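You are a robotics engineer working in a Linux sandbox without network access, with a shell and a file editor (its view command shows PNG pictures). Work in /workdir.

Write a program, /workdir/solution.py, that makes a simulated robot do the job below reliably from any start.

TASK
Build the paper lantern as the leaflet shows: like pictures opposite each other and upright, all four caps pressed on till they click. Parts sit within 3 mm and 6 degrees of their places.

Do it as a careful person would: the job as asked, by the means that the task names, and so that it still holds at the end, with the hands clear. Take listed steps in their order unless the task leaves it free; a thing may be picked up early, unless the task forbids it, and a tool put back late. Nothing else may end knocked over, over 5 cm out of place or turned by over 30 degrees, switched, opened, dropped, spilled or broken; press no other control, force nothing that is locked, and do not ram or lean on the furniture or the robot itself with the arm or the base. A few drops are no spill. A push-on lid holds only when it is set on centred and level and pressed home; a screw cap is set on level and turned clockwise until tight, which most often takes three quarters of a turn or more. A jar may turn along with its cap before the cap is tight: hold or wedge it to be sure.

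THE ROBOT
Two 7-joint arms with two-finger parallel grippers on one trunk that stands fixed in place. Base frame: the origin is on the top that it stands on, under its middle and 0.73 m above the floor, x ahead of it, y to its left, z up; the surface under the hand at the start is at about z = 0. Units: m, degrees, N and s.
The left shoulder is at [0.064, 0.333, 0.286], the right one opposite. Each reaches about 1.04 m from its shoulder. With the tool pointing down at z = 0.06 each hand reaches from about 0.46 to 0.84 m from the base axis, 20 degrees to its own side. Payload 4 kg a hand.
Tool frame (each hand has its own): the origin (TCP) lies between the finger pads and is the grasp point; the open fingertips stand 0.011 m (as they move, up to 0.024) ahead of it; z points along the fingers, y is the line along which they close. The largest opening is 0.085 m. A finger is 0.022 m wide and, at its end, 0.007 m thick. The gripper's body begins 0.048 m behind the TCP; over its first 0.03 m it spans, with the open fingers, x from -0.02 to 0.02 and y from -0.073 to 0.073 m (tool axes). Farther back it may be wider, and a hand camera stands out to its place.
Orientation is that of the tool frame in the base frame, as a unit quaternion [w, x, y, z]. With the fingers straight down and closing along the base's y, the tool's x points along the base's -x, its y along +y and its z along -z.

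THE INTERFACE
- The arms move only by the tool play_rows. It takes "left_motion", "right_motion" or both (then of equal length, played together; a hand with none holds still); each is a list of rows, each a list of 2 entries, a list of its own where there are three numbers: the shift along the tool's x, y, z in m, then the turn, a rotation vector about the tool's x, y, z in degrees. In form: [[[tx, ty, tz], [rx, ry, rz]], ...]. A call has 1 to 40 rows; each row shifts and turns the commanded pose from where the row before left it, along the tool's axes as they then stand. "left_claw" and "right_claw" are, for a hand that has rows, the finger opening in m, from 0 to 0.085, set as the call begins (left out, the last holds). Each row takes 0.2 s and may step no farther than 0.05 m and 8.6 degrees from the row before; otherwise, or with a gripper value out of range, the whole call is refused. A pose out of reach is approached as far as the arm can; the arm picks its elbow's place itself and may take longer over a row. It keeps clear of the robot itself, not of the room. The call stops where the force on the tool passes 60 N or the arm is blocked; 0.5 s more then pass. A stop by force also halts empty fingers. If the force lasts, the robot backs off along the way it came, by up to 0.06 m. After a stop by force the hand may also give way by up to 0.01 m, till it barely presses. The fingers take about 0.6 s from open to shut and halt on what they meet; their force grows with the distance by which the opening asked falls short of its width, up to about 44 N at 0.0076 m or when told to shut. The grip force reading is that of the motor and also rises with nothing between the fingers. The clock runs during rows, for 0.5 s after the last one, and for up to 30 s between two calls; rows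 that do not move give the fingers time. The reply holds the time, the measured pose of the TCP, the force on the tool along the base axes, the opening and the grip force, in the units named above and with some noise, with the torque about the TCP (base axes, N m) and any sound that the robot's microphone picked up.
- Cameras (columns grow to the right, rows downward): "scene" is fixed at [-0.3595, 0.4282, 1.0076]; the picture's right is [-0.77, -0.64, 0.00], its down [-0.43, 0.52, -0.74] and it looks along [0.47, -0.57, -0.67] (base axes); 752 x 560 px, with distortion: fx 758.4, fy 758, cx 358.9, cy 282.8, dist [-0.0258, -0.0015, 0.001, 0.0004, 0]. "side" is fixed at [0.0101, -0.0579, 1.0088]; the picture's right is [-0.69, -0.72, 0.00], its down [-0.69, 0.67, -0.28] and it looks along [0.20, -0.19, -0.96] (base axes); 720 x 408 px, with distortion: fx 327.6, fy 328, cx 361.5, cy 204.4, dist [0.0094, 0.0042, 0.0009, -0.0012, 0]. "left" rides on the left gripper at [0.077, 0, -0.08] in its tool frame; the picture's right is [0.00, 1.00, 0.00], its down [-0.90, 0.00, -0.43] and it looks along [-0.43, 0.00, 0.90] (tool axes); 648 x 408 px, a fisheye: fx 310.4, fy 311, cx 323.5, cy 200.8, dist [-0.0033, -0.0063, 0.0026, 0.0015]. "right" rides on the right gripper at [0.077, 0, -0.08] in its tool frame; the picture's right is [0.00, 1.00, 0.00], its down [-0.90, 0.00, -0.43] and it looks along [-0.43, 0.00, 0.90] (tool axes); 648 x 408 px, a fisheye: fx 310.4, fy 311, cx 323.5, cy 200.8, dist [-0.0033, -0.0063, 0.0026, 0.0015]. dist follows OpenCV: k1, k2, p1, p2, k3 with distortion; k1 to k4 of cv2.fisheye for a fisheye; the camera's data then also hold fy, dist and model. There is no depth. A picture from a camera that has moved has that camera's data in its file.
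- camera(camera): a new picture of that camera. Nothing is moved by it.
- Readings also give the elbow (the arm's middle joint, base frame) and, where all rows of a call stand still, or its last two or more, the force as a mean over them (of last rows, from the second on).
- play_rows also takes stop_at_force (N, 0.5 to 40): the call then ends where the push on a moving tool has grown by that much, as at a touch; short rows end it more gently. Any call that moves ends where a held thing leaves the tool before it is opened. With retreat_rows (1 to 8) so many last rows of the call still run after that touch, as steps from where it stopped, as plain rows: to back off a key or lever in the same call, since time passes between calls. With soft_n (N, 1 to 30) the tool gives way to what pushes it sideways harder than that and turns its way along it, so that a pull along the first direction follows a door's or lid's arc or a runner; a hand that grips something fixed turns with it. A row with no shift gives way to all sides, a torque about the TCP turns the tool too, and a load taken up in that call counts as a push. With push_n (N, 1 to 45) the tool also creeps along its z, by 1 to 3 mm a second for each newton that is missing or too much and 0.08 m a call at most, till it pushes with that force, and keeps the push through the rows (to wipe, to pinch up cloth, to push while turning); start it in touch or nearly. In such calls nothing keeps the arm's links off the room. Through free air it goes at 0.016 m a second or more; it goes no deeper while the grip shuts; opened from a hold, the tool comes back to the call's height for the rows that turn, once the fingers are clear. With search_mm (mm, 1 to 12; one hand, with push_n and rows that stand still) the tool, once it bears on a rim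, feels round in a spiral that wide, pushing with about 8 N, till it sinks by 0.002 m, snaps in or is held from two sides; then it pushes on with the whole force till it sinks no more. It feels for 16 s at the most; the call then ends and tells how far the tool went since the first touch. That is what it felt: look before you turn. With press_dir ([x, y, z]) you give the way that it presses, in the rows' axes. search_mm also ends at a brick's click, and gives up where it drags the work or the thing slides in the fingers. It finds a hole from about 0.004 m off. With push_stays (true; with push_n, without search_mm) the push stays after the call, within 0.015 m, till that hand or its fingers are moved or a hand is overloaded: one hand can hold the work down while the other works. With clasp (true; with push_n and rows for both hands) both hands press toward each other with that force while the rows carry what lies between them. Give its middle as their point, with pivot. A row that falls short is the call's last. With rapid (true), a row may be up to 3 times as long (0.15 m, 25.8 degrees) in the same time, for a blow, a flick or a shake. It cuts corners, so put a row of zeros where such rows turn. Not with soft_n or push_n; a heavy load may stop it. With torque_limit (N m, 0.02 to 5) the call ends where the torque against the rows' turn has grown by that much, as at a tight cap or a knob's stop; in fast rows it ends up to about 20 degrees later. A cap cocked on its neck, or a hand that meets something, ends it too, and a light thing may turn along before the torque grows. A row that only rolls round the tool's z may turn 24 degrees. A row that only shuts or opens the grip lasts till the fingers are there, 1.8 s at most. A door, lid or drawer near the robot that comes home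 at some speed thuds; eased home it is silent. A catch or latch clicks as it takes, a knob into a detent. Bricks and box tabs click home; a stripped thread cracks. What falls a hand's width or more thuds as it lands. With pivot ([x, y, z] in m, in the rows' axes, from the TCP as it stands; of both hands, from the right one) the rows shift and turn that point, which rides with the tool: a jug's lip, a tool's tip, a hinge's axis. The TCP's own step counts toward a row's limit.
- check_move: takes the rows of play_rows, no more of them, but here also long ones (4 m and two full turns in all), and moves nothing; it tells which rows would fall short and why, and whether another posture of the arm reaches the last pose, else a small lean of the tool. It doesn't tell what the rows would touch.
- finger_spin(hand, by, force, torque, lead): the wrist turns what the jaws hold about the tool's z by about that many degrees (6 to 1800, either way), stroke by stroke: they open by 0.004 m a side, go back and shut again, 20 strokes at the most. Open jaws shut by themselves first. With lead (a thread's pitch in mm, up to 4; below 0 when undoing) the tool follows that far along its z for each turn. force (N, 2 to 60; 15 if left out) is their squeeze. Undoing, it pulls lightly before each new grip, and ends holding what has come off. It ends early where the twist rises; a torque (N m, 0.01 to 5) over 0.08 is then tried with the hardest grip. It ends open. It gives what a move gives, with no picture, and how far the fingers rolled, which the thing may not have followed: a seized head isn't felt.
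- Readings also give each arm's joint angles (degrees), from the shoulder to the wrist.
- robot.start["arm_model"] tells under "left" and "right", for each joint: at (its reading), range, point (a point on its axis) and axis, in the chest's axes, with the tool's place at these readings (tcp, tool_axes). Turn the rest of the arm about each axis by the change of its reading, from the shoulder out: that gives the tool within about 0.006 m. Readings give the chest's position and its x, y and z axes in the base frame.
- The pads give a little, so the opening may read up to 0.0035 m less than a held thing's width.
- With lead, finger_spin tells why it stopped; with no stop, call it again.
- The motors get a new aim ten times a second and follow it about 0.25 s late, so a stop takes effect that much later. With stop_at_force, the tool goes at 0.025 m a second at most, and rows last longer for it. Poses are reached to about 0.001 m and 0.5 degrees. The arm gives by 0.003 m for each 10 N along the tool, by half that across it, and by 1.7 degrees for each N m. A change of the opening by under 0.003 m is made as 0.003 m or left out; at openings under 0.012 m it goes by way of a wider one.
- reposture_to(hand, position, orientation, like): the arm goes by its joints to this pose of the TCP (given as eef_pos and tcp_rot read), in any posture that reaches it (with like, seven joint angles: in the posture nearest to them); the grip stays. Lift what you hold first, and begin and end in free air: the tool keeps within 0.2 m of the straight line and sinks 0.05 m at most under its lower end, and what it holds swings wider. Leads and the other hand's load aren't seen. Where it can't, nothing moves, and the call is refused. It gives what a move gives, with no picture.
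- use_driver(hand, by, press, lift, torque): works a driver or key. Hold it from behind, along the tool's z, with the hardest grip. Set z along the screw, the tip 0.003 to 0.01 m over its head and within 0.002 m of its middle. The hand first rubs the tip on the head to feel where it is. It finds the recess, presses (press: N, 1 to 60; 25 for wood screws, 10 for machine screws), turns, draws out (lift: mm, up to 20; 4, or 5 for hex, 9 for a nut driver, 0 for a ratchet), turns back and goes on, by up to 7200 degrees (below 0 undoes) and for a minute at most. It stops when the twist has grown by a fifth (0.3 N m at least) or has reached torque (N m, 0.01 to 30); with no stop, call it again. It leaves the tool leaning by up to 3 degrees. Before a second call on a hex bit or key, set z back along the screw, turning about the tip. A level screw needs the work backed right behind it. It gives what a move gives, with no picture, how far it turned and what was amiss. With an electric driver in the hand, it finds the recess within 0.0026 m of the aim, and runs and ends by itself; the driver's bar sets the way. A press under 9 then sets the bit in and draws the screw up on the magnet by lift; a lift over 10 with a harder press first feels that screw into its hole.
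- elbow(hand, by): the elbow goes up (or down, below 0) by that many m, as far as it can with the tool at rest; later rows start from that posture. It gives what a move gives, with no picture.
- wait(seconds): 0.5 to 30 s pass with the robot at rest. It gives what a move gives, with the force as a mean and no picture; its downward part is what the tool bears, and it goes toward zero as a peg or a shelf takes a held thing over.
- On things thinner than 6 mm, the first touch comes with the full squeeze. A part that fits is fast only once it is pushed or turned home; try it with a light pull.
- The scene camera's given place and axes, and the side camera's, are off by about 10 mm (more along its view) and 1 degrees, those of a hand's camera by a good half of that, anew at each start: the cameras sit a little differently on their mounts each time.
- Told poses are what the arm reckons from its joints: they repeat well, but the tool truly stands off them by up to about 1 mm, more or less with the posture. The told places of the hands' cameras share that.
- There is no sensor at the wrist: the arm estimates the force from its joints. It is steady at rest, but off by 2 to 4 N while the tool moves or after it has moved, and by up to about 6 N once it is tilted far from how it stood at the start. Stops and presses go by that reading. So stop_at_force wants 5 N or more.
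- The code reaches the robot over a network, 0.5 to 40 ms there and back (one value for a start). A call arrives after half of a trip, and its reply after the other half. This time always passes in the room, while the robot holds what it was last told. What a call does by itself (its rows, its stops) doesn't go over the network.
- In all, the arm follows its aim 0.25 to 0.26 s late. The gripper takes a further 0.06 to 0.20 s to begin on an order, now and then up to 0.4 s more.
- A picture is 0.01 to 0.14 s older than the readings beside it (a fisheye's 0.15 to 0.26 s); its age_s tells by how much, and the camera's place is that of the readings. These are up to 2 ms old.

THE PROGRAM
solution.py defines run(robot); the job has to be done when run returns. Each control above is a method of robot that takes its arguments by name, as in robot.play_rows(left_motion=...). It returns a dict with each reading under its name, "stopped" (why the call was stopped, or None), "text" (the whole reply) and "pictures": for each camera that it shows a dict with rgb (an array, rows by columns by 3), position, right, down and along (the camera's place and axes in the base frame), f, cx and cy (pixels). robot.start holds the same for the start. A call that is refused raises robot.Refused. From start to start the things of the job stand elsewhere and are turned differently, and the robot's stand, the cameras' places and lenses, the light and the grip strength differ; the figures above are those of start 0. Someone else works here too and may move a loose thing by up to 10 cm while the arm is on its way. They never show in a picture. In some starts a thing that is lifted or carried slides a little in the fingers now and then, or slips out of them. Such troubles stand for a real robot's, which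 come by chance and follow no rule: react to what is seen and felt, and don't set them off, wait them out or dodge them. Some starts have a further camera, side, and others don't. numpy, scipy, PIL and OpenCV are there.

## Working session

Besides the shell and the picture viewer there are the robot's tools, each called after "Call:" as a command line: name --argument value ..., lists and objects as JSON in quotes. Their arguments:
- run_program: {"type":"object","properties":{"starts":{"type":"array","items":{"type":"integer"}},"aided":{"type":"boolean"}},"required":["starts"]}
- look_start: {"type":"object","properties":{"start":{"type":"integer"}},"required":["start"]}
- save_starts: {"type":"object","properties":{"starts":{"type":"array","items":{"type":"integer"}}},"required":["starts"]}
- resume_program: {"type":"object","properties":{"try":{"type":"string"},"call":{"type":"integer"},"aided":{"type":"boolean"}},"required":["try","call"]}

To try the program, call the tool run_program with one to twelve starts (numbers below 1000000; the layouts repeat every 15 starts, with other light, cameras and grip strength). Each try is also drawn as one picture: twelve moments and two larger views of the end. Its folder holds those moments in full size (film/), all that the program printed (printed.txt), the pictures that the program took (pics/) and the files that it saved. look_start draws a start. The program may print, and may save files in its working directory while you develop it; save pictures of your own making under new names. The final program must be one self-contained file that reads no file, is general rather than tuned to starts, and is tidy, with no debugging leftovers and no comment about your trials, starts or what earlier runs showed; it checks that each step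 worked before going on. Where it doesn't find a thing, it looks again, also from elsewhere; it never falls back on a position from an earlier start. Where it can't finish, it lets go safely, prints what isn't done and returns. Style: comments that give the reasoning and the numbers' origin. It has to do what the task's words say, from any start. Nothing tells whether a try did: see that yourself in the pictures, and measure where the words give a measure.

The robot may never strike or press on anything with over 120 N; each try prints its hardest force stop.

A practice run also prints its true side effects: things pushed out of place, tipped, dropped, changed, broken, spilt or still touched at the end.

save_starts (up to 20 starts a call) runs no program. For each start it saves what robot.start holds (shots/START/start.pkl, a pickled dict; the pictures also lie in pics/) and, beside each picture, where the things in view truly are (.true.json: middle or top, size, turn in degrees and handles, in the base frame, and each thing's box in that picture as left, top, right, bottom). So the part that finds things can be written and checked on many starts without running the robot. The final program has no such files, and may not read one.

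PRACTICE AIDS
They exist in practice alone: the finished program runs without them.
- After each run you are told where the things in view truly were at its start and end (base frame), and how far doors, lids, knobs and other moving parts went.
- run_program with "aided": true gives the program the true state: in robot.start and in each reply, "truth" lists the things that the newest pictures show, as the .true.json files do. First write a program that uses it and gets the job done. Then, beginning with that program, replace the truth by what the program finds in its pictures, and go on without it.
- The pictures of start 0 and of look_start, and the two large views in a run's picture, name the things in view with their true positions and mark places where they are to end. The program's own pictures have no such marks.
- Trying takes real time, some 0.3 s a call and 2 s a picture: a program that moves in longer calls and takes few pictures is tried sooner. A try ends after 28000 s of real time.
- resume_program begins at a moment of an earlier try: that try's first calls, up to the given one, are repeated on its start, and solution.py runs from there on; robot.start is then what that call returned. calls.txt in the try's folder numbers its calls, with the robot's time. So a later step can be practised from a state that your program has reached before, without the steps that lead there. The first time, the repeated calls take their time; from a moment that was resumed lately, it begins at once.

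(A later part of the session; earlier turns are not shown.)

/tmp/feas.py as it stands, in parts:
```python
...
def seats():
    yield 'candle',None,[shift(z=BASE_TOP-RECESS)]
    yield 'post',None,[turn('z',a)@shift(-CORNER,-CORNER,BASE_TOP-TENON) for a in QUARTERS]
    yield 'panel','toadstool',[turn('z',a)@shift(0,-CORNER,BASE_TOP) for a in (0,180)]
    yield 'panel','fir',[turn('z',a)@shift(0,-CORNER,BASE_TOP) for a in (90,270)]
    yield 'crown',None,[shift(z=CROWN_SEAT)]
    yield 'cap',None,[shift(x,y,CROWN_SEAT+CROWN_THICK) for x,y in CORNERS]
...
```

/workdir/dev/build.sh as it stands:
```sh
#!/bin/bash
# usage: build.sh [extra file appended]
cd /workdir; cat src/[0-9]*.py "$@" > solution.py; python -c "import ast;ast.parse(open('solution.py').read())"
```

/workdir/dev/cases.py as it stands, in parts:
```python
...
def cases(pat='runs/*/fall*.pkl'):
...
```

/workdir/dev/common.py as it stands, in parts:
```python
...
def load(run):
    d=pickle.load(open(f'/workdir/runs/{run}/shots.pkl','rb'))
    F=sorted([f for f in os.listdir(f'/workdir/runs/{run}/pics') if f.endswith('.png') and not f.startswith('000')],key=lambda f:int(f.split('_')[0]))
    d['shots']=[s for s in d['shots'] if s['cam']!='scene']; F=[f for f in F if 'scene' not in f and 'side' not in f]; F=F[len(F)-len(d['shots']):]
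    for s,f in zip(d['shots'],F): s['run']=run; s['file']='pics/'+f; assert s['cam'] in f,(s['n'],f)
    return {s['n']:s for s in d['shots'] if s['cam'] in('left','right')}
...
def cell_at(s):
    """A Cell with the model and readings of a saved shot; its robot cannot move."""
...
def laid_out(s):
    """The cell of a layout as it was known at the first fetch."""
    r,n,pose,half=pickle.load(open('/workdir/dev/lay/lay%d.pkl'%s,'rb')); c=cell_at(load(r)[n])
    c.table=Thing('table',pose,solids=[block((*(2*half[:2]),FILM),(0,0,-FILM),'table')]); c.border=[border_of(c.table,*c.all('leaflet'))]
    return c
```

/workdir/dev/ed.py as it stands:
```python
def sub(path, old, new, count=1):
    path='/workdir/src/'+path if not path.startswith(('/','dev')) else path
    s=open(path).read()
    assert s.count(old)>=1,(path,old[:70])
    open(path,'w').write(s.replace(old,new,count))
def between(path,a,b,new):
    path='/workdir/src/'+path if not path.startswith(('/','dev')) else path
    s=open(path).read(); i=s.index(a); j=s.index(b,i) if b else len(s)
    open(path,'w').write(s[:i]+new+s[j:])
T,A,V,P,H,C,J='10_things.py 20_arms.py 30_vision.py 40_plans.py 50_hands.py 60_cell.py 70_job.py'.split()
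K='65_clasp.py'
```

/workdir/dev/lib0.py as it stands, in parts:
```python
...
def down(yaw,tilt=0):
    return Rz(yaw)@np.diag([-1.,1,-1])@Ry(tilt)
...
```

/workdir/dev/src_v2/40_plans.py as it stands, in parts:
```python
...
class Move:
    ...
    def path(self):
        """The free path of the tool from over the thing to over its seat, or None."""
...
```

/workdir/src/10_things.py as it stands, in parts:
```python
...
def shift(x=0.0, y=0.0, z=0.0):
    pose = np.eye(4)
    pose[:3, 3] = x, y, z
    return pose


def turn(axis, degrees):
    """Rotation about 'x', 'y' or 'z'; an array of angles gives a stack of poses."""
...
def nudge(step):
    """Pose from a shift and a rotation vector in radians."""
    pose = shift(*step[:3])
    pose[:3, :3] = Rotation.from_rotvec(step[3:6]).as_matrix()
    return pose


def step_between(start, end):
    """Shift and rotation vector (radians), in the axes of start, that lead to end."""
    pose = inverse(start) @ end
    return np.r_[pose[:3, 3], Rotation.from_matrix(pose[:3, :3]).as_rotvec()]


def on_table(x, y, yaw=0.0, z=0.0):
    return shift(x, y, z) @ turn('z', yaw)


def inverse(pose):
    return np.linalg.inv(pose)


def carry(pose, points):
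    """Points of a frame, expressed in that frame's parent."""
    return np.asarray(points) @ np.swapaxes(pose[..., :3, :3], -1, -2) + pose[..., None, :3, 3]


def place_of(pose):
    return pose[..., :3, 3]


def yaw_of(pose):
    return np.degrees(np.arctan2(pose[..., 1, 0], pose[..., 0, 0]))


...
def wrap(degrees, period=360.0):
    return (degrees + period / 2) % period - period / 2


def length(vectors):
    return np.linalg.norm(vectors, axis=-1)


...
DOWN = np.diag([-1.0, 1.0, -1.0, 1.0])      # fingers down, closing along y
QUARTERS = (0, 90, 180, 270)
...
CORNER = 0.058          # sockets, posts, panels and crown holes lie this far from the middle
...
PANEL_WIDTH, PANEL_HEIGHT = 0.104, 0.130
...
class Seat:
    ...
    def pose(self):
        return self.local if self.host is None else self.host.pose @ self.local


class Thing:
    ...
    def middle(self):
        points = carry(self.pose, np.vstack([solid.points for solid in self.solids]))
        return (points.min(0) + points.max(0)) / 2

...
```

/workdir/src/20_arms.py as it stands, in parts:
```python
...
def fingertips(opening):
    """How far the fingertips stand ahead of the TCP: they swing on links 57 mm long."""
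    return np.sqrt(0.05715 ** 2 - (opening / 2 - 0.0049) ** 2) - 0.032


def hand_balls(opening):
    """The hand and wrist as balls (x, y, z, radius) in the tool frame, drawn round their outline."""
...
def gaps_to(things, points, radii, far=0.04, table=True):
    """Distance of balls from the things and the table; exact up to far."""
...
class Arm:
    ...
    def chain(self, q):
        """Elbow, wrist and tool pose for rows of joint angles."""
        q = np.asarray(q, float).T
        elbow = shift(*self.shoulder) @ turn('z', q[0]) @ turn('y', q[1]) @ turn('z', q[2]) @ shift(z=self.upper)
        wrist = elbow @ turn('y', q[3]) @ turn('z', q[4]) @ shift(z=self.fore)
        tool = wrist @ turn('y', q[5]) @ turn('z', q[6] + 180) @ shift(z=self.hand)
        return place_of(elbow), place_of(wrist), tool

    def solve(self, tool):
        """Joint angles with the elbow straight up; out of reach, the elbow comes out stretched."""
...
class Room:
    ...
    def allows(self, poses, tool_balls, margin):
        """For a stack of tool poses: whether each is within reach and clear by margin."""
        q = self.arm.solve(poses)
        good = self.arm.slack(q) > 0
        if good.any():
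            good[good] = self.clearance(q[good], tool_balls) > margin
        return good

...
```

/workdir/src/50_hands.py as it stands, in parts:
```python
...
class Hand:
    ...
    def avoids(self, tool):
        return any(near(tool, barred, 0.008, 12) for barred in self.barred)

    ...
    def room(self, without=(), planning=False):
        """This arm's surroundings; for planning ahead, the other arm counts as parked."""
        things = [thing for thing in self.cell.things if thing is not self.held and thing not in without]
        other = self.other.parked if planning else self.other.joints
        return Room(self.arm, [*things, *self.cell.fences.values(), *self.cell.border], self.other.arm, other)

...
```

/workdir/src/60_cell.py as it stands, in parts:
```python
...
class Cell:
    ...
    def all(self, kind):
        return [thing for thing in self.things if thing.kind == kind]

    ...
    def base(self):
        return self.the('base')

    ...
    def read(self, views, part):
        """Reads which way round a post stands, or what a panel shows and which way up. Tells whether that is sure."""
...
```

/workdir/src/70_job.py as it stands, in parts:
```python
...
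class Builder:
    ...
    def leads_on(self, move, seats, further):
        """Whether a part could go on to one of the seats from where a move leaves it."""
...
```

```bash
cd /workdir && cp src/65_clasp.py dev/clasp_free.py && cat > src/65_clasp.py <<'EOF'


# ----------------------------------------------------------------------------- standing a panel up

LEANS = np.arange(-70, 71, 10)      # of a clasping hand, about the line between the fingertips
APART = 0.035       # so far beside the panel, one hand can come or go without the other
# The tool, from where its fingers bear. It is splayed a little, so that they bear near their tips.
FLANK = turn('y', 2) @ turn('z', 180) @ DOWN @ shift(0.011, 0, 0.002 - fingertips(0))
TWISTS = np.array([(-20, 10), (-10, 20), (20, -10), (10, -20), (-30, 0), (0, 30), (30, 0), (0, -30)])


def between(start, end, count):
    """So many states of a clasp, evenly from one to another."""
    step = step_between(start[0], end[0])
    return [(start[0] @ nudge(share * step), *(a + share * (b - a) for a, b in zip(start[1:], end[1:])))
            for share in np.linspace(0, 1, count)]


class Clasp:
    """One way to stand up a panel that has fallen flat, where no finger can get under it.

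    The shut fingers of both hands press their sides on two opposite edges, near one end. The panel
    is lifted and swung down. It is too thin to stand alone, so it is leant on a post of the
    lantern, where one hand can take it as usual.
    A hub is a pose midway between the fingertips, with x toward the left hand and z up. A state
    is a hub, the leans of both hands, and the gap asked for between fingers and panel.
    """

    def __init__(self, cell, panel, slant, yaw, inset, flip):
        self.cell, self.thing, self.seat = cell, panel, None
        self.span, side = (PANEL_HEIGHT, PANEL_WIDTH) if yaw else (PANEL_WIDTH, PANEL_HEIGHT)
        self.line = shift(z=PANEL_HEIGHT / 2) @ turn('y', yaw) @ shift(z=side / 2 - inset) @ turn('z', flip)
        self.hub, self.sense = panel.pose @ self.line @ turn('x', -self.tilt), np.sign(self.tilt)
        self.slant = slant * self.sense         # the tilt at which it will lean
        # The hub of the leaning panel, from the foot of what it leans on; x points away from that.
        self.propped = (shift(0.004 + inset * np.sin(np.radians(slant)), 0, (side - inset) * np.cos(np.radians(slant)))
                        @ turn('z', -90 * self.sense))
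        self.standing = self.swing = None       # the hubs at which it is let go and swung down
        self.first = self.ready = self.twisted = None       # leans: at the table, and at both ends of a twist
        self.range = None               # by so many degrees both hands can turn on from ready
        self.state = None               # as last commanded

    @property
    def tilt(self):
        """Degrees by which the panel is swung out from hanging straight down."""
        line = self.thing.pose @ self.line
        return np.degrees(np.arctan2(line[2, 1], line[2, 2]))

    @property
    def landing(self):
        return self.standing @ turn('x', self.slant) @ inverse(self.line)

    def tools(self, hub, leans, gap):
        return [hub @ turn('x', lean) @ turn('z', yaw) @ shift(self.span / 2 + gap) @ FLANK
                for lean, yaw in zip(leans, (0, 180))]

    def over(self, hub):
        """A level hub over another, as high as the one at which the panel is swung."""
        return on_table(*hub[:2, 3], yaw_of(hub), self.swing[2, 3])

    # ---------------------------------------------------------------------------------- planning

    def free(self, leans, *stops):
        """For each left lean with each right one, whether both arms are free at all stops, each a hub and a gap."""
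        free, balls = np.ones([len(some) for some in leans], bool), hand_balls(0)
        for hub, gap in stops:
            arms = []
            for axis, hand, tools in zip((1, 0), self.cell.hands, self.tools(hub, leans, gap)):
                allowed = hand.room([self.thing], planning=True).allows(tools, balls, 0)
                allowed &= gaps_to([self.thing], carry(tools, balls[:, :3]), balls[:, 3], table=False).min(1) > -0.002
                free &= np.expand_dims(allowed & ~np.array([hand.avoids(tool) for tool in tools]), axis)
                arms.append(hand.arm.balls(hand.arm.solve(tools), balls))
            if not free.any():
                break
            (left, radii), (right, _) = arms
            for at in map(tuple, np.argwhere(free)):
                free[at] = (length(left[at[0], :, None] - right[at[1]]) - radii[:, None] - radii).min() > 0.005
        return free

    def pairs(self, *stops):
        """The leans of both hands that are free at all stops."""
        return {tuple(pair) for pair in LEANS[np.argwhere(self.free(np.array([LEANS] * 2), *stops))].tolist()}

    def clear(self, lines):
        """How far the panel is from other things, for poses of the line between the fingertips."""
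        skin = carry(inverse(self.line), self.thing.skin())
        return gaps_to(self.cell.hands[0].room([self.thing]).things, carry(lines, skin), 0, table=False).min(-1)

    def spots(self):
        """Hubs at which the panel leans on the outer edge of a post, the least turned ones first."""
        hubs = np.array([self.cell.base.pose @ turn('z', yaw) @ shift(CORNER + 0.01, CORNER + 0.01) @ turn('z', bearing)
                         @ shift(y=aside) @ self.propped for yaw, bearing, aside in
                         itertools.product(QUARTERS, (45, 25, 65, 5, 85), (-0.025, 0.025))])
        hubs = hubs[self.clear(hubs @ turn('x', self.slant)) > 0]
        turns = np.abs(wrap(yaw_of(hubs) - yaw_of(self.hub)))
        return hubs[np.argsort(turns)][:np.count_nonzero(turns < 130)]

    def carried(self):
        """States from over the lying panel to where it is swung."""
        return between((self.over(self.hub), self.first, 0), (self.swing, self.ready, 0), 9)

    def can_carry(self):
        """On the way the hands take their new leans, and the panel may turn with either of them."""
        states, tilt = self.carried(), self.tilt
        lines = np.array([hub @ turn('x', tilt + leans - self.first) for hub, leans, _ in states[1:]])
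        return self.clear(lines).min() > 0.002 and all(
            self.free(leans[:, None], (hub, gap)).all() for hub, leans, gap in [(*states[0][:2], APART), *states])

    def turning(self, swung, standing):
        """Leans for the swing, best first: how far both can turn as one, from where, and the twist they have room for.

        The panel may have come down by 20 degrees more than needed, so the turn can end early.
        """
        for range_, ready in itertools.product((60, 50, 40), sorted(swung, key=lambda pair: abs(pair[0] - pair[1]))):
            way = [tuple(np.subtract(ready, self.sense * turned)) for turned in range(0, range_ + 1, 10)]
            twists = [ready + twist for twist in TWISTS if tuple(ready + twist) in swung]
            if twists and swung.issuperset(way) and standing.issuperset(way[-3:]):
                yield range_, np.array(ready), twists[0]

    def ways(self):
        """Gives itself once for each place at which it can leave the panel leaning."""
        firsts = [pair for pair in self.pairs((shift(z=0.003) @ self.hub, 0.004), (shift(z=0.05) @ self.hub, 0.004))
                  if max(map(abs, pair)) <= 50]
        for self.standing in self.spots() if firsts else ():
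            standing = self.pairs((self.standing, 0.008), (shift(z=0.05) @ self.standing, 0.008))
            if standing and any(self.swings(firsts, standing, *where)
                                for where in itertools.product((0.15, 0.23), (0.06, 0.12))):
                yield self

    def swings(self, firsts, standing, height, out):
        """Whether the panel can be swung down at a height, so far out from the place where it will lean."""
        self.swing = shift(z=height - self.standing[2, 3]) @ self.standing @ shift(y=self.sense * out)
        if self.clear(self.swing @ turn('x', np.linspace(self.slant, 100 * self.sense, 6))).min() > 0.005:
            for self.range, self.ready, self.twisted in itertools.islice(
                    self.turning(self.pairs((self.swing, 0)), standing), 4):
                self.first = np.array(min(firsts, key=lambda pair: length(1.5 * np.array(pair) - self.ready)))
                if self.can_carry():
                    return True
        return False

    # ------------------------------------------------------------------------------------ moving


def clasps(cell, panel):
    """The ways to stand a panel up: on its foot, or else on a side, from where one hand can still turn it upright."""
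    for way in itertools.product((0, 90, -90), (0.02, 0.04), (20, 12), (0, 180)):
        yield from Clasp(cell, panel, way[2], way[0], way[1], way[3]).ways()
EOF
dev/build.sh && cat > dev/plan_clasps.py <<'EOF'
import sys; sys.path.insert(0,'dev')
from cases import *
def real():
    for run in ('024_start3','026_start61','032_start2000','032_start2001'):
        S=load(run); ns=list(S); c=cell_at(S[ns[-1]]); l=laid_out(int(run.split('start')[1])%15); c.table,c.border=l.table,l.border
        for h in c.hands: h.held=None
        yield run,c,[p for p in c.all('panel') if p.strayed][0]
part=int(sys.argv[1]) if len(sys.argv)>1 else None
for i,(name,c,p) in enumerate(itertools.chain(real(),cases())):
    if part is not None and i%2!=part: continue
    t0=time.time(); b=Builder(c); seats=[s for s in c.base.seats['panel'] if all(length(t.place-place_of(s.pose))>0.01 for t in c.things)][:2]
    s='t%.0f z%.0f'%(np.degrees(np.arccos(min(1,abs(p.pose[2,1])))),p.middle[2]*1e3); out=[]
    for k in clasps(c,p):
        l=1 if b.leads_on(k,seats,1) else 2 if b.leads_on(k,seats,2) else 0
        out.append((k.span,int(k.slant),k.first.tolist(),k.ready.tolist(),k.twisted.tolist(),int(k.sense*k.range),round(wrap(yaw_of(k.standing)-yaw_of(k.hub))),round(k.swing[2,3],2),l))
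        if l or time.time()-t0>150: break
    print(name,s,p.middle,len(out),out[-1:],'%.1fs'%(time.time()-t0),flush=True)
EOF
export OPENBLAS_NUM_THREADS=1; (timeout 560 python dev/plan_clasps.py 0 > /tmp/p0.txt 2>&1 &) ; timeout 560 python dev/plan_clasps.py 1 > /tmp/p1.txt 2>&1; sleep 5; cat /tmp/p0.txt /tmp/p1.txt | cut -c1-190
```

```text
024_start3 t1 z3 [ 0.535 -0.155  0.003] 1 [(0.13, 12, [10, 30], [60, 50], [30, 50], 40, 46, np.float64(0.15), 1)] 7.4s
032_start2000 t19 z20 [0.214 0.23  0.02 ] 0 [] 0.3s
start30010 t10 z41 [0.366 0.143 0.041] 0 [] 17.2s
start30012 t1 z32 [0.347 0.144 0.032] 1 [(0.104, -20, [20, 0], [30, -10], [50, -20], -40, 45, np.float64(0.23), 1)] 17.6s
start30020 t71 z73 [0.249 0.209 0.073] 0 [] 0.2s
start30022 t2 z31 [0.24  0.214 0.031] 0 [] 0.2s
start30031 t3 z7 [ 0.552 -0.126  0.007] 8 [(0.13, 12, [20, -10], [30, -20], [10, -10], 40, -13, np.float64(0.15), 0)] 37.6s
start30041 t0 z3 [0.314 0.15  0.003] 1 [(0.104, -20, [0, -30], [-20, -40], [10, -40], -40, -60, np.float64(0.23), 1)] 1.7s
start30061 t11 z19 [0.51  0.004 0.019] 1 [(0.104, -12, [50, -30], [10, -50], [-20, -50], -50, 7, np.float64(0.23), 1)] 2.3s
start30071 t0 z3 [0.334 0.132 0.003] 0 [] 6.0s
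start30073 t0 z27 [ 0.241 -0.191  0.027] 1 [(0.104, -20, [0, 20], [-20, 0], [-20, 30], -40, 8, np.float64(0.23), 1)] 7.9s
026_start61 t12 z17 [ 0.272 -0.015  0.017] 0 [] 12.5s
032_start2001 t0 z3 [ 0.557 -0.098  0.003] 1 [(0.13, -20, [-20, 0], [-30, -10], [-20, -30], -40, 3, np.float64(0.15), 1)] 22.3s
start30011 t10 z19 [0.332 0.003 0.019] 1 [(0.13, -20, [-30, 0], [-60, -20], [-70, 0], -50, -9, np.float64(0.15), 2)] 22.2s
start30013 t6 z9 [ 0.038 -0.628  0.009] 0 [] 0.1s
start30021 t1 z4 [ 0.15  -0.014  0.004] 0 [] 8.9s
start30030 t0 z3 [ 0.617 -0.153  0.003] 0 [] 26.4s
start30040 t14 z19 [-0.022 -0.203  0.019] 0 [] 0.2s
start30060 t1 z4 [ 0.335 -0.228  0.004] 0 [] 10.0s
start30070 t90 z52 [0.145 0.21  0.052] 0 [] 4.5s
start30072 t0 z3 [0.088 0.185 0.003] 0 [] 9.5s
start30074 t1 z9 [0.138 0.176 0.009] 1 [(0.104, -12, [-20, 10], [-40, -20], [-60, -10], -40, -10, np.float64(0.15), 1)] 2.8s
```

```bash
cd /workdir && cat > dev/plan_why.py <<'EOF'
import sys; sys.path.insert(0,'dev')
from cases import *
def real():
    for run in ('024_start3','026_start61','032_start2000','032_start2001'):
        S=load(run); ns=list(S); c=cell_at(S[ns[-1]]); l=laid_out(int(run.split('start')[1])%15); c.table,c.border=l.table,l.border
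        for h in c.hands: h.held=None
        yield run,c,[p for p in c.all('panel') if p.strayed][0]
for i,(name,c,p) in enumerate(itertools.chain(real(),cases())):
    if name not in sys.argv[1:]: continue
    print(name,p.middle,'base',c.base.place,round(yaw_of(c.base.pose)),'panel',round(yaw_of(p.pose)))
    for yaw,flip in itertools.product((0,90,-90),(0,180)):
        k=Clasp(c,p,20,yaw,0.02,flip)
        firsts=[pair for pair in k.pairs((shift(z=0.003) @ k.hub, 0.004), (shift(z=0.05) @ k.hub, 0.004)) if max(map(abs, pair)) <= 50]
        if not firsts: continue
        out=[]
        for k.standing in k.spots():
            st=k.pairs((k.standing, 0.008), (shift(z=0.05) @ k.standing, 0.008))
            if st:
                best=0; n=0
                for h,o in itertools.product((0.15, 0.23), (0.06, 0.12)):
                    k.swing = shift(z=h - k.standing[2, 3]) @ k.standing @ shift(y=k.sense * o)
                    if k.clear(k.swing @ turn('x', np.linspace(k.slant, 100 * k.sense, 6))).min() > 0.005:
                        sw=k.pairs((k.swing,0)); n+=1
                        for f in st:
                            r=0
                            while tuple(np.add(f,k.sense*r)) in sw: best=max(best,r); r+=10
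                out.append((round(yaw_of(k.standing)),len(st),n,best))
        print('  ',yaw,flip,'hub yaw',round(yaw_of(k.hub)),'sense',k.sense,'firsts',len(firsts),'spots',len(k.spots()),out)
EOF
export OPENBLAS_NUM_THREADS=1; (timeout 560 python dev/plan_why.py start30010 start30071 026_start61 start30021 > /tmp/p0.txt 2>&1 &) ; timeout 560 python dev/plan_why.py start30030 start30060 start30072 start30031 > /tmp/p1.txt 2>&1; sleep 8; cat /tmp/p0.txt /tmp/p1.txt | cut -c1-330
```

```text
026_start61 [ 0.272 -0.015  0.017] base [ 0.276 -0.162  0.   ] 18 panel 16
   0 0 hub yaw 16 sense -1.0 firsts 9 spots 25 [(13, 3, 4, 0), (23, 35, 4, 30), (43, 32, 3, 30), (63, 45, 1, 50), (-47, 5, 4, 30), (83, 48, 0, 0), (83, 24, 0, 0), (103, 30, 0, 0), (103, 24, 0, 0), (-77, 11, 4, 30), (113, 32, 1, 40), (113, 54, 1, 40), (-97, 14, 4, 20), (133, 27, 1, 50), (133, 60, 1, 50)]
   0 180 hub yaw -164 sense 1.0 firsts 9 spots 25 [(173, 8, 4, 0), (173, 24, 4, 20), (153, 3, 4, 0), (153, 16, 4, 10), (-117, 1, 1, 0), (133, 14, 4, 20), (133, 2, 4, 0), (-97, 1, 0, 0), (113, 10, 4, 10), (113, 11, 4, 30), (-77, 1, 0, 0), (103, 28, 4, 40), (-67, 11, 1, 40), (-67, 21, 1, 50), (83, 36, 4, 60), (-47, 4, 1, 30), (-47
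start30010 [0.366 0.143 0.041] base [ 0.277 -0.163  0.   ] 18 panel 88
   0 0 hub yaw 88 sense 1.0 firsts 18 spots 27 [(83, 30, 4, 60), (103, 28, 4, 40), (113, 11, 4, 30), (113, 10, 4, 10), (63, 12, 4, 50), (133, 14, 4, 20), (133, 3, 4, 0), (43, 6, 4, 30), (43, 6, 4, 30), (153, 9, 4, 0), (153, 19, 4, 10), (23, 8, 4, 60), (23, 12, 4, 40), (13, 53, 1, 30), (13, 34, 1, 30), (173, 24, 4, 20), (173, 17,
   0 180 hub yaw -92 sense -1.0 firsts 3 spots 27 [(-97, 15, 4, 20), (-77, 11, 4, 30), (-117, 12, 4, 30), (-47, 5, 4, 30), (-137, 6, 4, 30), (-137, 14, 4, 30), (-27, 1, 4, 0), (-157, 3, 4, 0), (-157, 19, 4, 40), (-167, 17, 1, 50), (-167, 7, 1, 40), (-7, 6, 4, 30), (173, 18, 1, 60), (173, 32, 4, 60), (13, 16, 4, 30), (13, 5, 4, 0
start30021 [ 0.15  -0.014  0.004] base [0.348 0.228 0.   ] 6 panel -127
   0 0 hub yaw -127 sense -1.0 firsts 26 spots 18 [(-129, 1, 1, 10), (-149, 3, 1, 20), (-169, 3, 1, 0), (-179, 20, 3, 30), (-179, 37, 4, 30), (161, 21, 4, 30), (161, 30, 4, 30), (141, 18, 4, 20), (121, 8, 4, 0), (121, 24, 4, 30), (1, 3, 4, 0)]
   0 180 hub yaw 53 sense 1.0 firsts 12 spots 18 [(51, 3, 1, 0), (51, 4, 1, 0), (71, 12, 1, 20), (31, 15, 1, 20), (31, 24, 1, 10), (91, 35, 3, 40), (11, 19, 1, 0), (11, 20, 1, 20), (1, 26, 4, 30), (-19, 26, 4, 20), (-39, 15, 4, 30), (-59, 1, 4, 0), (-59, 2, 4, 0), (-179, 40, 4, 60)]
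start30071 [0.334 0.132 0.003] base [0.194 0.023 0.   ] 4 panel -85
   0 180 hub yaw 95 sense 1.0 firsts 4 spots 20 [(99, 9, 4, 0), (89, 24, 4, 50), (69, 20, 4, 40), (49, 4, 4, 30), (159, 2, 4, 0), (29, 2, 4, 50), (179, 4, 4, 0), (9, 8, 4, 20), (9, 3, 4, 0), (-1, 45, 1, 50), (-1, 7, 1, 40), (-21, 16, 1, 40), (-21, 29, 1, 40)]
start30030 [ 0.617 -0.153  0.003] base [0.468 0.016 0.   ] 66 panel -117
   0 180 hub yaw 63 sense 1.0 firsts 15 spots 20 [(61, 41, 3, 50), (71, 56, 0, 0), (71, 8, 1, 50), (41, 38, 4, 30), (41, 21, 2, 20), (91, 56, 1, 50), (91, 24, 1, 40), (111, 20, 0, 0), (111, 20, 1, 50), (1, 39, 4, 40), (131, 12, 1, 40), (-19, 25, 4, 40), (151, 24, 4, 40), (-29, 3, 4, 0), (161, 32, 1, 40), (161, 51, 1, 30), (-179,
   90 0 hub yaw 153 sense -1.0 firsts 13 spots 23 [(151, 25, 4, 50), (131, 35, 4, 30), (131, 28, 4, 40), (111, 12, 4, 30), (-159, 4, 4, 50), (-159, 5, 4, 50), (91, 12, 4, 40), (91, 12, 4, 0), (-139, 3, 3, 40), (-139, 6, 4, 40), (71, 10, 4, 0), (71, 5, 4, 0), (-119, 3, 3, 20), (-109, 5, 1, 20), (41, 6, 4, 0), (41, 6, 4, 0), (-89,
   -90 180 hub yaw 153 sense 1.0 firsts 5 spots 26 [(151, 6, 4, 40), (161, 46, 3, 40), (161, 18, 3, 50), (131, 4, 3, 40), (-179, 21, 3, 40), (-179, 19, 2, 40), (111, 12, 1, 50), (111, 12, 1, 50), (-159, 25, 2, 40), (-159, 17, 4, 50), (91, 12, 1, 60), (91, 18, 1, 70), (-139, 12, 4, 30), (-139, 9, 4, 20), (71, 21, 1, 50), (-119, 1
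start30031 [ 0.552 -0.126  0.007] base [0.468 0.017 0.   ] 66 panel -56
   90 0 hub yaw -146 sense -1.0 firsts 11 spots 22 [(-139, 6, 4, 40), (-139, 3, 3, 40), (-159, 1, 4, 30), (-119, 3, 3, 20), (-109, 5, 1, 20), (-89, 6, 1, 10), (-89, 2, 1, 0), (151, 25, 4, 50), (-69, 6, 1, 30), (-69, 3, 1, 10), (131, 24, 4, 40), (131, 35, 4, 30), (-49, 3, 3, 0), (111, 12, 4, 30), (-29, 2, 4, 0), (91, 12, 4, 40), 
   90 180 hub yaw 34 sense 1.0 firsts 21 spots 22 [(41, 21, 4, 30), (41, 18, 3, 30), (21, 32, 4, 40), (61, 18, 3, 40), (61, 12, 3, 20), (71, 27, 1, 50), (-19, 19, 4, 40), (91, 18, 1, 70), (91, 12, 1, 60), (111, 12, 1, 50), (111, 12, 1, 50), (131, 4, 3, 40), (151, 6, 4, 40), (161, 46, 4, 40), (161, 24, 4, 50)]
   -90 0 hub yaw 34 sense -1.0 firsts 12 spots 25 [(41, 10, 4, 0), (41, 9, 4, 0), (21, 20, 4, 50), (21, 14, 4, 50), (1, 30, 4, 50), (1, 25, 4, 50), (71, 5, 4, 0), (71, 10, 4, 0), (-19, 14, 4, 40), (-19, 6, 4, 60), (91, 12, 4, 0), (91, 12, 4, 40), (-29, 2, 4, 0), (111, 12, 4, 30), (-49, 3, 3, 0), (131, 24, 4, 40), (131, 35, 4, 30
   -90 180 hub yaw -146 sense 1.0 firsts 7 spots 25 [(-139, 12, 4, 30), (-139, 9, 4, 20), (-159, 17, 4, 50), (-159, 25, 4, 40), (-119, 1, 4, 0), (-119, 4, 4, 10), (-179, 21, 4, 40), (-179, 19, 4, 40), (161, 46, 4, 40), (161, 24, 4, 50), (151, 6, 4, 40), (131, 4, 3, 40), (111, 12, 1, 50), (111, 12, 1, 50), (91, 12, 1, 60), (91, 1
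start30060 [ 0.335 -0.228  0.004] base [ 0.384 -0.021  0.   ] 13 panel -88
   0 0 hub yaw -88 sense -1.0 firsts 2 spots 12 [(-72, 16, 0, 0), (-72, 17, 0, 0), (-52, 10, 1, 30), (-32, 4, 3, 40), (-12, 2, 4, 0), (8, 9, 4, 50), (18, 36, 1, 50), (18, 54, 1, 40), (38, 40, 3, 40), (38, 30, 1, 40)]
   0 180 hub yaw 92 sense 1.0 firsts 3 spots 12 [(108, 40, 0, 0), (108, 14, 0, 0), (128, 36, 1, 40), (148, 26, 3, 30), (18, 24, 3, 30), (168, 45, 4, 50), (-172, 30, 4, 50), (-162, 4, 1, 50), (-162, 28, 1, 60), (-142, 20, 3, 40), (-142, 5, 1, 30)]
start30072 [0.088 0.185 0.003] base [0.194 0.022 0.   ] 4 panel 29
   0 0 hub yaw 29 sense 1.0 firsts 2 spots 23 [(29, 2, 4, 60), (49, 4, 4, 30), (9, 3, 4, 0), (9, 8, 4, 20), (-1, 45, 4, 50), (-1, 11, 4, 40), (69, 15, 4, 40), (-21, 29, 4, 40), (-21, 16, 4, 40), (89, 28, 4, 50), (99, 9, 4, 0), (-41, 23, 3, 50), (-61, 15, 3, 40), (-81, 13, 3, 40), (-81, 24, 3, 30), (159, 2, 4, 0)]
```

```bash
cd /workdir && cat > dev/plan_why.py <<'EOF'
import sys; sys.path.insert(0,'dev')
from cases import *
from collections import Counter
def real():
    for run in ('024_start3','026_start61','032_start2000','032_start2001'):
        S=load(run); ns=list(S); c=cell_at(S[ns[-1]]); l=laid_out(int(run.split('start')[1])%15); c.table,c.border=l.table,l.border
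        for h in c.hands: h.held=None
        yield run,c,[p for p in c.all('panel') if p.strayed][0]
C=Counter()
def can_carry(self):
    states, tilt = self.carried(), self.tilt
    lines = np.array([hub @ turn('x', tilt + leans - self.first) for hub, leans, _ in states[1:]])
    a=self.clear(lines).min() > 0.002
    f=[self.free(leans[:, None], (hub, gap)).all() for hub, leans, gap in [(*states[0][:2], APART), *states]]
    C[(round(self.swing[2,3],2).item(),bool(a),'apart' if not f[0] else 'start' if not f[1] else 'mid' if not all(f) else 'ok')]+=1
    return a and all(f)
Clasp.can_carry=can_carry
for i,(name,c,p) in enumerate(itertools.chain(real(),cases())):
    if name not in sys.argv[1:]: continue
    C.clear(); n=0
    for yaw,flip in itertools.product((0,90,-90),(0,180)):
        n+=len(list(Clasp(c,p,20,yaw,0.02,flip).ways()))
    print(name,n,dict(C))
EOF
export OPENBLAS_NUM_THREADS=1; (timeout 560 python dev/plan_why.py start30010 start30071 026_start61 start30021 > /tmp/p0.txt 2>&1 &) ; timeout 560 python dev/plan_why.py start30030 start30060 start30072 start30031 > /tmp/p1.txt 2>&1; sleep 8; cat /tmp/p0.txt /tmp/p1.txt | cut -c1-330; cat src/20_arms.py | sed -n '95,248p'
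```

```text
026_start61 0 {(0.23, True, 'start'): 20, (0.23, True, 'mid'): 4, (0.15, True, 'start'): 3}
start30010 0 {(0.15, False, 'mid'): 3, (0.23, True, 'apart'): 22, (0.23, True, 'start'): 7, (0.15, False, 'apart'): 4, (0.15, True, 'apart'): 6}
start30021 0 {(0.15, True, 'start'): 1, (0.23, True, 'start'): 1, (0.15, True, 'mid'): 5, (0.23, True, 'mid'): 8}
start30071 0 {(0.23, True, 'start'): 5}
start30030 0 {(0.15, False, 'apart'): 12, (0.23, True, 'apart'): 35, (0.15, False, 'mid'): 5, (0.15, True, 'apart'): 6, (0.23, True, 'mid'): 8, (0.23, True, 'start'): 1, (0.15, True, 'start'): 2}
start30031 2 {(0.15, False, 'apart'): 11, (0.15, False, 'mid'): 13, (0.23, True, 'apart'): 39, (0.23, True, 'mid'): 3, (0.15, True, 'ok'): 2, (0.15, True, 'apart'): 13}
start30060 0 {(0.23, True, 'apart'): 13, (0.15, False, 'apart'): 1, (0.15, True, 'start'): 15, (0.23, True, 'start'): 20, (0.15, False, 'start'): 1}
start30072 0 {(0.15, True, 'mid'): 6, (0.23, True, 'mid'): 18, (0.15, False, 'mid'): 5}

    def balls(self, q, tool_balls):
        """Centres (..., n, 3) and radii of hand, wrist, forearm and upper arm, in that order."""
        elbow, wrist, tool = self.chain(q)
        links = [wrist + (elbow - wrist) * t for t in np.linspace(0, 1, 6)]
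        links += [elbow + (self.shoulder - elbow) * t for t in np.linspace(0, 1, 9)[1:-1]]
        return (np.concatenate([carry(tool, tool_balls[:, :3]), np.stack(links, -2)], -2),
                np.r_[tool_balls[:, 3], np.full(len(links), self.THICK)])


class Room:
    """What one arm has to keep clear of: the table, the things on it, the mast and both arms."""

    MAST = [(np.array([0, 0, 0.0]), np.array([0, 0, 0.05]), 0.055),           # clamp between the arms
            (np.array([0, 0, 0.08]), np.array([-0.22, 0, 1.0]), 0.03)]        # the mast leans back
    ROBOT_GAP = 0.01        # the arm's own guard wants more room than its outline takes

    def __init__(self, arm, things, other_arm, other_q):
        self.arm, self.things = arm, things
        elbow, wrist, tool = other_arm.chain(other_q)
        self.rods = self.MAST + [(other_arm.foot, other_arm.shoulder, Arm.THICK),
                                 (other_arm.shoulder, elbow, Arm.THICK), (elbow, wrist, Arm.THICK),
                                 (wrist, place_of(tool) - 0.05 * tool[:3, 2], 0.09)]

    def clearance(self, q, tool_balls):
        """Least distance of the arm from anything, for rows of joint angles.

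        Parts far from the fingertips are known less well, so they are taken up to 8 mm larger.
        """
        arm, n = self.arm, len(tool_balls)
        points, radii = arm.balls(q.reshape(-1, 7), tool_balls)
        radii = radii + np.clip(0.25 * (radii - 0.008), 0, 0.008)
        gap = gaps_to(self.things, points, radii).min(-1)
        for start, end, radius in self.rods:
            gap = np.minimum(gap, (gap_to_rod(points, start, end, radius + self.ROBOT_GAP) - radii).min(-1))
        own = gap_to_rod(points[:, :n], arm.foot, arm.shoulder, 0.048)
        own = np.minimum(own, gap_to_rod(points[:, :n], arm.shoulder, points[:, n + 5], Arm.THICK))
        return np.minimum(gap, (own - radii[:n]).min(-1)).reshape(q.shape[:-1])

    def allows(self, poses, tool_balls, margin):
        """For a stack of tool poses: whether each is within reach and clear by margin."""
        q = self.arm.solve(poses)
        good = self.arm.slack(q) > 0
        if good.any():
            good[good] = self.clearance(q[good], tool_balls) > margin
        return good

    def route(self, start, end, tool_balls, load, margin=0.015):
        """A free path between two sets of joint angles, as legs of tool poses, or None.

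        Legs are straight in joint space, which keeps them within the limits and bends them round
        the arm's own foot. Where an end lies closer to something than margin, the margin grows
        from there along the way.
        """
        arm, ends = self.arm, np.array([start, end])
        at_ends = np.minimum(self.clearance(ends, tool_balls), margin) - 0.001
        end_places = place_of(arm.chain(ends)[2])

        def free(q):
            away = length(place_of(arm.chain(q)[2])[:, None] - end_places) + 0.002 * np.abs(q[:, 6:] - ends[:, 6])
            return self.clearance(q, tool_balls) > np.minimum(margin, (at_ends + 0.15 * away).min(1))

        ways = itertools.chain(self.low_ways(start, end, tool_balls) if load else (),
                               self.detours(start, end), self.rambles(start, end, free))
        for base in (thing for thing in self.things if thing.kind == 'base' and load and load.kind == 'cap'):
            ways = self.round_lantern(ways, base.place)
        for stops in ways:
            legs = [self.leg(a, b) for a, b in zip(stops, stops[1:])]
            q = np.vstack(legs)
            if free(q[::4]).all() and free(q).all():
                return [arm.chain(leg)[2] for leg in legs]
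        return None

    def moved(self, q, by):
        """The posture with the tool shifted."""
        via = self.arm.solve(shift(*by) @ self.arm.chain(q)[2])
        via[6] = q[6] + wrap(via[6] - q[6])
        return via

    def lifted(self, q, height, out=0):
        """The posture with the tool at another height, and farther from the shoulder by out."""
        place = place_of(self.arm.chain(q)[2])
        return self.moved(q, unit((place - self.arm.shoulder) * (1, 1, 0)) * out + (0, 0, height - place[2]))

    def low_ways(self, start, end, tool_balls):
        """A load that has to go up goes along first and rises last, so that it does not fall far if it falls."""
        low, high = self.arm.chain([start, end])[2][:, 2, 3]
        for share, lift in itertools.product((0.8, 0.65, 0.5, 0.35), (0.025, 0.05)) if high > low + 0.1 else ():
            vias = np.array([self.lifted(start + share * (end - start), height) for height in (low + lift, high)])
            if (self.arm.slack(vias) > 0).all() and self.clearance(vias.mean(0), tool_balls) > 0.03:
                yield start, self.lifted(start, low + lift), *vias, end

    def round_lantern(self, ways, middle):
        """A cap that fell into the lantern could not be got out, so a path over it is first tried bent round it."""
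        for stops in ways:
            for number in range(1, len(stops)):
                q = self.leg(stops[number - 1], stops[number])
                off = (place_of(self.arm.chain(q)[2]) - middle) * (1, 1, 0)
                q, off = q[length(off).argmin()], off[length(off).argmin()]
                for out in (0.09, -0.09) if length(off) < 0.055 else ():
                    via = self.moved(q, out * unit(off) - off + (0, 0, 0.02))
                    if self.arm.slack(via) > 0:
                        yield *stops[:number], via, *stops[number:]
            yield stops

    def detours(self, start, end):
        """Plain paths as lists of stops: straight first, then lifted and bent outward more and more."""
        arm = self.arm

        def lifted(q, height, out=0):
            return self.lifted(q, max(height, arm.chain(q)[2][2, 3]), out)

        yield start, end
        for height in np.arange(min(arm.chain(q)[2][2, 3] for q in (start, end)), 0.56, 0.035):
            first, last = lifted(start, height), lifted(end, height)
            choices = [[first], [last], [first, last]]
            for out in (0, 0.08, -0.08, 0.16, -0.16):
                half = lifted((start + end) / 2, height, out)
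                choices += [[half], [first, half, last]]
            yield from ([start, *vias, end] for vias in choices if all(arm.slack(via) > 0 for via in vias))

    def rambles(self, start, end, free):
        """A path for tight places: trees grow from both ends toward chance postures until they meet."""
        chance, weights = np.random.default_rng(0), np.array([1, 1, 0, 1, 0.5, 0.5, 0.2])
        trees = [[[start]], [[end]]]            # each branch lists its stops from the root on

        def grow(tree, aim):
            branch = min(tree, key=lambda stops: length((stops[-1] - aim) * weights))
            leg = self.leg(branch[-1], aim)
            reached = np.argmin(np.r_[free(leg[1:]), False])
            tree += [branch + [leg[n]] for n in {reached // 2, reached} if n]
            return branch + [leg[reached]], reached == len(leg) - 1

        for count in range(400):
            aim = start + (end - start) * chance.uniform() + chance.normal(0, 1, 7) * (20, 0, 0, 0, 10, 0, 25)
            aim[1], aim[3] = chance.uniform(-25, 55), 144 - abs(chance.normal(0, 40))
            aim[5] = 180 - aim[1] - aim[3] + chance.normal(10, 25)      # fingers roughly down
            if self.arm.slack(aim) > 0:
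                one = grow(trees[count % 2], aim)[0]
                other, met = grow(trees[1 - count % 2], one[-1])
                if met:
                    stops, short = (one + other[::-1] if count % 2 == 0 else other + one[::-1]), [0]
                    while short[-1] < len(stops) - 1:
                        short.append(next((n for n in range(len(stops) - 1, short[-1], -1)
                                           if free(self.leg(stops[short[-1]], stops[n])).all()), short[-1] + 1))
                    yield [stops[n] for n in short]

    def leg(self, start, end):
        """Joint angles from start to end, about 15 mm or 5 degrees of the tool apart."""
        tool = self.arm.chain(np.linspace(start, end, 5))[2]
        count = max(length(np.diff(place_of(tool), axis=0)).sum() / 0.015, np.abs(end - start).max() / 5)
        return np.linspace(start, end, int(count) + 2)
```

```bash
cd /workdir && python - <<'EOF'
import sys; sys.path.insert(0,'dev')
from ed import *
between(K, '    def over(self, hub):', '    # ---------------------------------------------------------------------------------- planning', '''    def over(self, hub):
        """A level hub over another, at the height at which the panel is carried and swung."""
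        return on_table(*hub[:2, 3], yaw_of(hub), self.height)

''')
sub(K, 'def __init__(self, cell, panel, slant, yaw, inset, flip):\n        self.cell, self.thing, self.seat = cell, panel, None', 'def __init__(self, cell, panel, yaw, inset, slant, height, flip):\n        self.cell, self.thing, self.seat, self.height = cell, panel, None, height')
between(K, '    def can_carry(self):', '    def turning(', '''    def can_carry(self):
        """On the way the hands take their new leans, and the panel may turn with either of them."""
        states, tilt = self.carried()[1:], self.tilt
        lines = np.array([hub @ turn('x', tilt + leans - self.first) for hub, leans, _ in states])
        return self.clear(lines).min() > 0.002 and all(self.free(leans[:, None], (hub, 0)) for hub, leans, _ in states)

''')
between(K, '    def ways(self):', '    # ------------------------------------------------------------------------------------ moving', '''    def ways(self):
        """Gives itself once for each place at which it can leave the panel leaning."""
        high = self.over(self.hub)
        firsts = self.pairs((shift(z=0.003) @ self.hub, 0.004), (shift(z=0.05) @ self.hub, 0.004), (high, 0), (high, APART))
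        firsts = [np.array(pair) for pair in firsts if max(map(abs, pair)) <= 50]
        for self.standing in self.spots() if firsts else ():
            standing = self.pairs((self.standing, 0.008), (self.over(self.standing), 0.008))
            if standing and any(self.swings(firsts, standing, out) for out in (0.06, 0.12)):
                yield self

    def swings(self, firsts, standing, out):
        """Whether the panel can be swung down so far out from the place where it will lean."""
        self.swing = self.over(self.standing) @ shift(y=self.sense * out)
        if self.clear(self.swing @ turn('x', np.linspace(self.slant, 100 * self.sense, 6))).min() > 0.005:
            for self.range, self.ready, self.twisted in itertools.islice(
                    self.turning(self.pairs((self.swing, 0)), standing), 4):
                for self.first in sorted(firsts, key=lambda pair: length(1.5 * pair - self.ready))[:3]:
                    if self.can_carry():
                        return True
        return False

''')
s=open(K).read() if isinstance(K,str) and K.startswith('/') else open('src/65_clasp.py').read()
s=s[:s.index('    for way in itertools.product')]+'''    for way in itertools.product((0, 90, -90), (0.02, 0.04), (20, 12), (0.15, 0.23), (0, 180)):
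        yield from Clasp(cell, panel, *way).ways()
'''
s=s.replace('(60, 50, 40), sorted','(60, 50, 40, 30), sorted')
open('src/65_clasp.py','w').write(s)
EOF
dev/build.sh; export OPENBLAS_NUM_THREADS=1; (timeout 570 python dev/plan_clasps.py 0 > /tmp/p0.txt 2>&1 &) ; timeout 570 python dev/plan_clasps.py 1 > /tmp/p1.txt 2>&1; sleep 5; cat /tmp/p0.txt /tmp/p1.txt | sed 's/np.float64//' | cut -c1-190
```

```text
024_start3 t1 z3 [ 0.535 -0.155  0.003] 1 [(0.104, -20, [-20, 0], [-70, -30], [-70, 0], -40, -24, (0.15), 1)] 0.6s
032_start2000 t19 z20 [0.214 0.23  0.02 ] 0 [] 0.5s
start30010 t10 z41 [0.366 0.143 0.041] 1 [(0.104, 20, [40, 0], [70, 50], [70, 20], 40, -5, (0.23), 1)] 18.0s
start30012 t1 z32 [0.347 0.144 0.032] 1 [(0.104, -20, [20, 0], [30, 0], [50, -10], -40, 65, (0.15), 1)] 8.0s
start30020 t71 z73 [0.249 0.209 0.073] 0 [] 0.5s
start30022 t2 z31 [0.24  0.214 0.031] 0 [] 0.4s
start30031 t3 z7 [ 0.552 -0.126  0.007] 2 [(0.13, 12, [-20, 30], [50, 40], [70, 30], 50, 77, (0.23), 2)] 13.5s
start30041 t0 z3 [0.314 0.15  0.003] 1 [(0.104, -20, [0, -30], [-10, -30], [10, -40], -30, -60, (0.15), 1)] 1.7s
start30061 t11 z19 [0.51  0.004 0.019] 1 [(0.104, -12, [50, -30], [10, -50], [-20, -50], -50, 7, (0.23), 1)] 3.4s
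start30071 t0 z3 [0.334 0.132 0.003] 1 [(0.104, 20, [10, -10], [70, 50], [70, 20], 30, -7, (0.23), 1)] 8.2s
start30073 t0 z27 [ 0.241 -0.191  0.027] 1 [(0.104, -20, [10, 30], [-20, 0], [-20, 30], -40, 8, (0.23), 1)] 1.5s
026_start61 t12 z17 [ 0.272 -0.015  0.017] 1 [(0.104, 20, [-10, -30], [60, 40], [70, 20], 30, -113, (0.15), 1)] 15.2s
032_start2001 t0 z3 [ 0.557 -0.098  0.003] 1 [(0.104, 20, [40, 0], [50, 10], [50, -20], 60, 53, (0.23), 1)] 4.1s
start30011 t10 z19 [0.332 0.003 0.019] 1 [(0.13, -20, [-30, 0], [-60, -20], [-70, 0], -50, -9, (0.15), 2)] 37.2s
start30013 t6 z9 [ 0.038 -0.628  0.009] 0 [] 0.3s
start30021 t1 z4 [ 0.15  -0.014  0.004] 1 [(0.104, -20, [0, -50], [-50, -70], [-20, -70], -30, -52, (0.23), 1)] 14.3s
start30030 t0 z3 [ 0.617 -0.153  0.003] 1 [(0.104, 20, [-20, 20], [40, 70], [10, 70], 50, -2, (0.23), 1)] 2.1s
start30040 t14 z19 [-0.022 -0.203  0.019] 0 [] 0.4s
start30060 t1 z4 [ 0.335 -0.228  0.004] 0 [] 0.6s
start30070 t90 z52 [0.145 0.21  0.052] 0 [] 0.8s
start30072 t0 z3 [0.088 0.185 0.003] 0 [] 14.8s
start30074 t1 z9 [0.138 0.176 0.009] 1 [(0.104, -12, [-20, 10], [-40, -20], [-60, -10], -40, -10, (0.15), 1)] 3.6s
```

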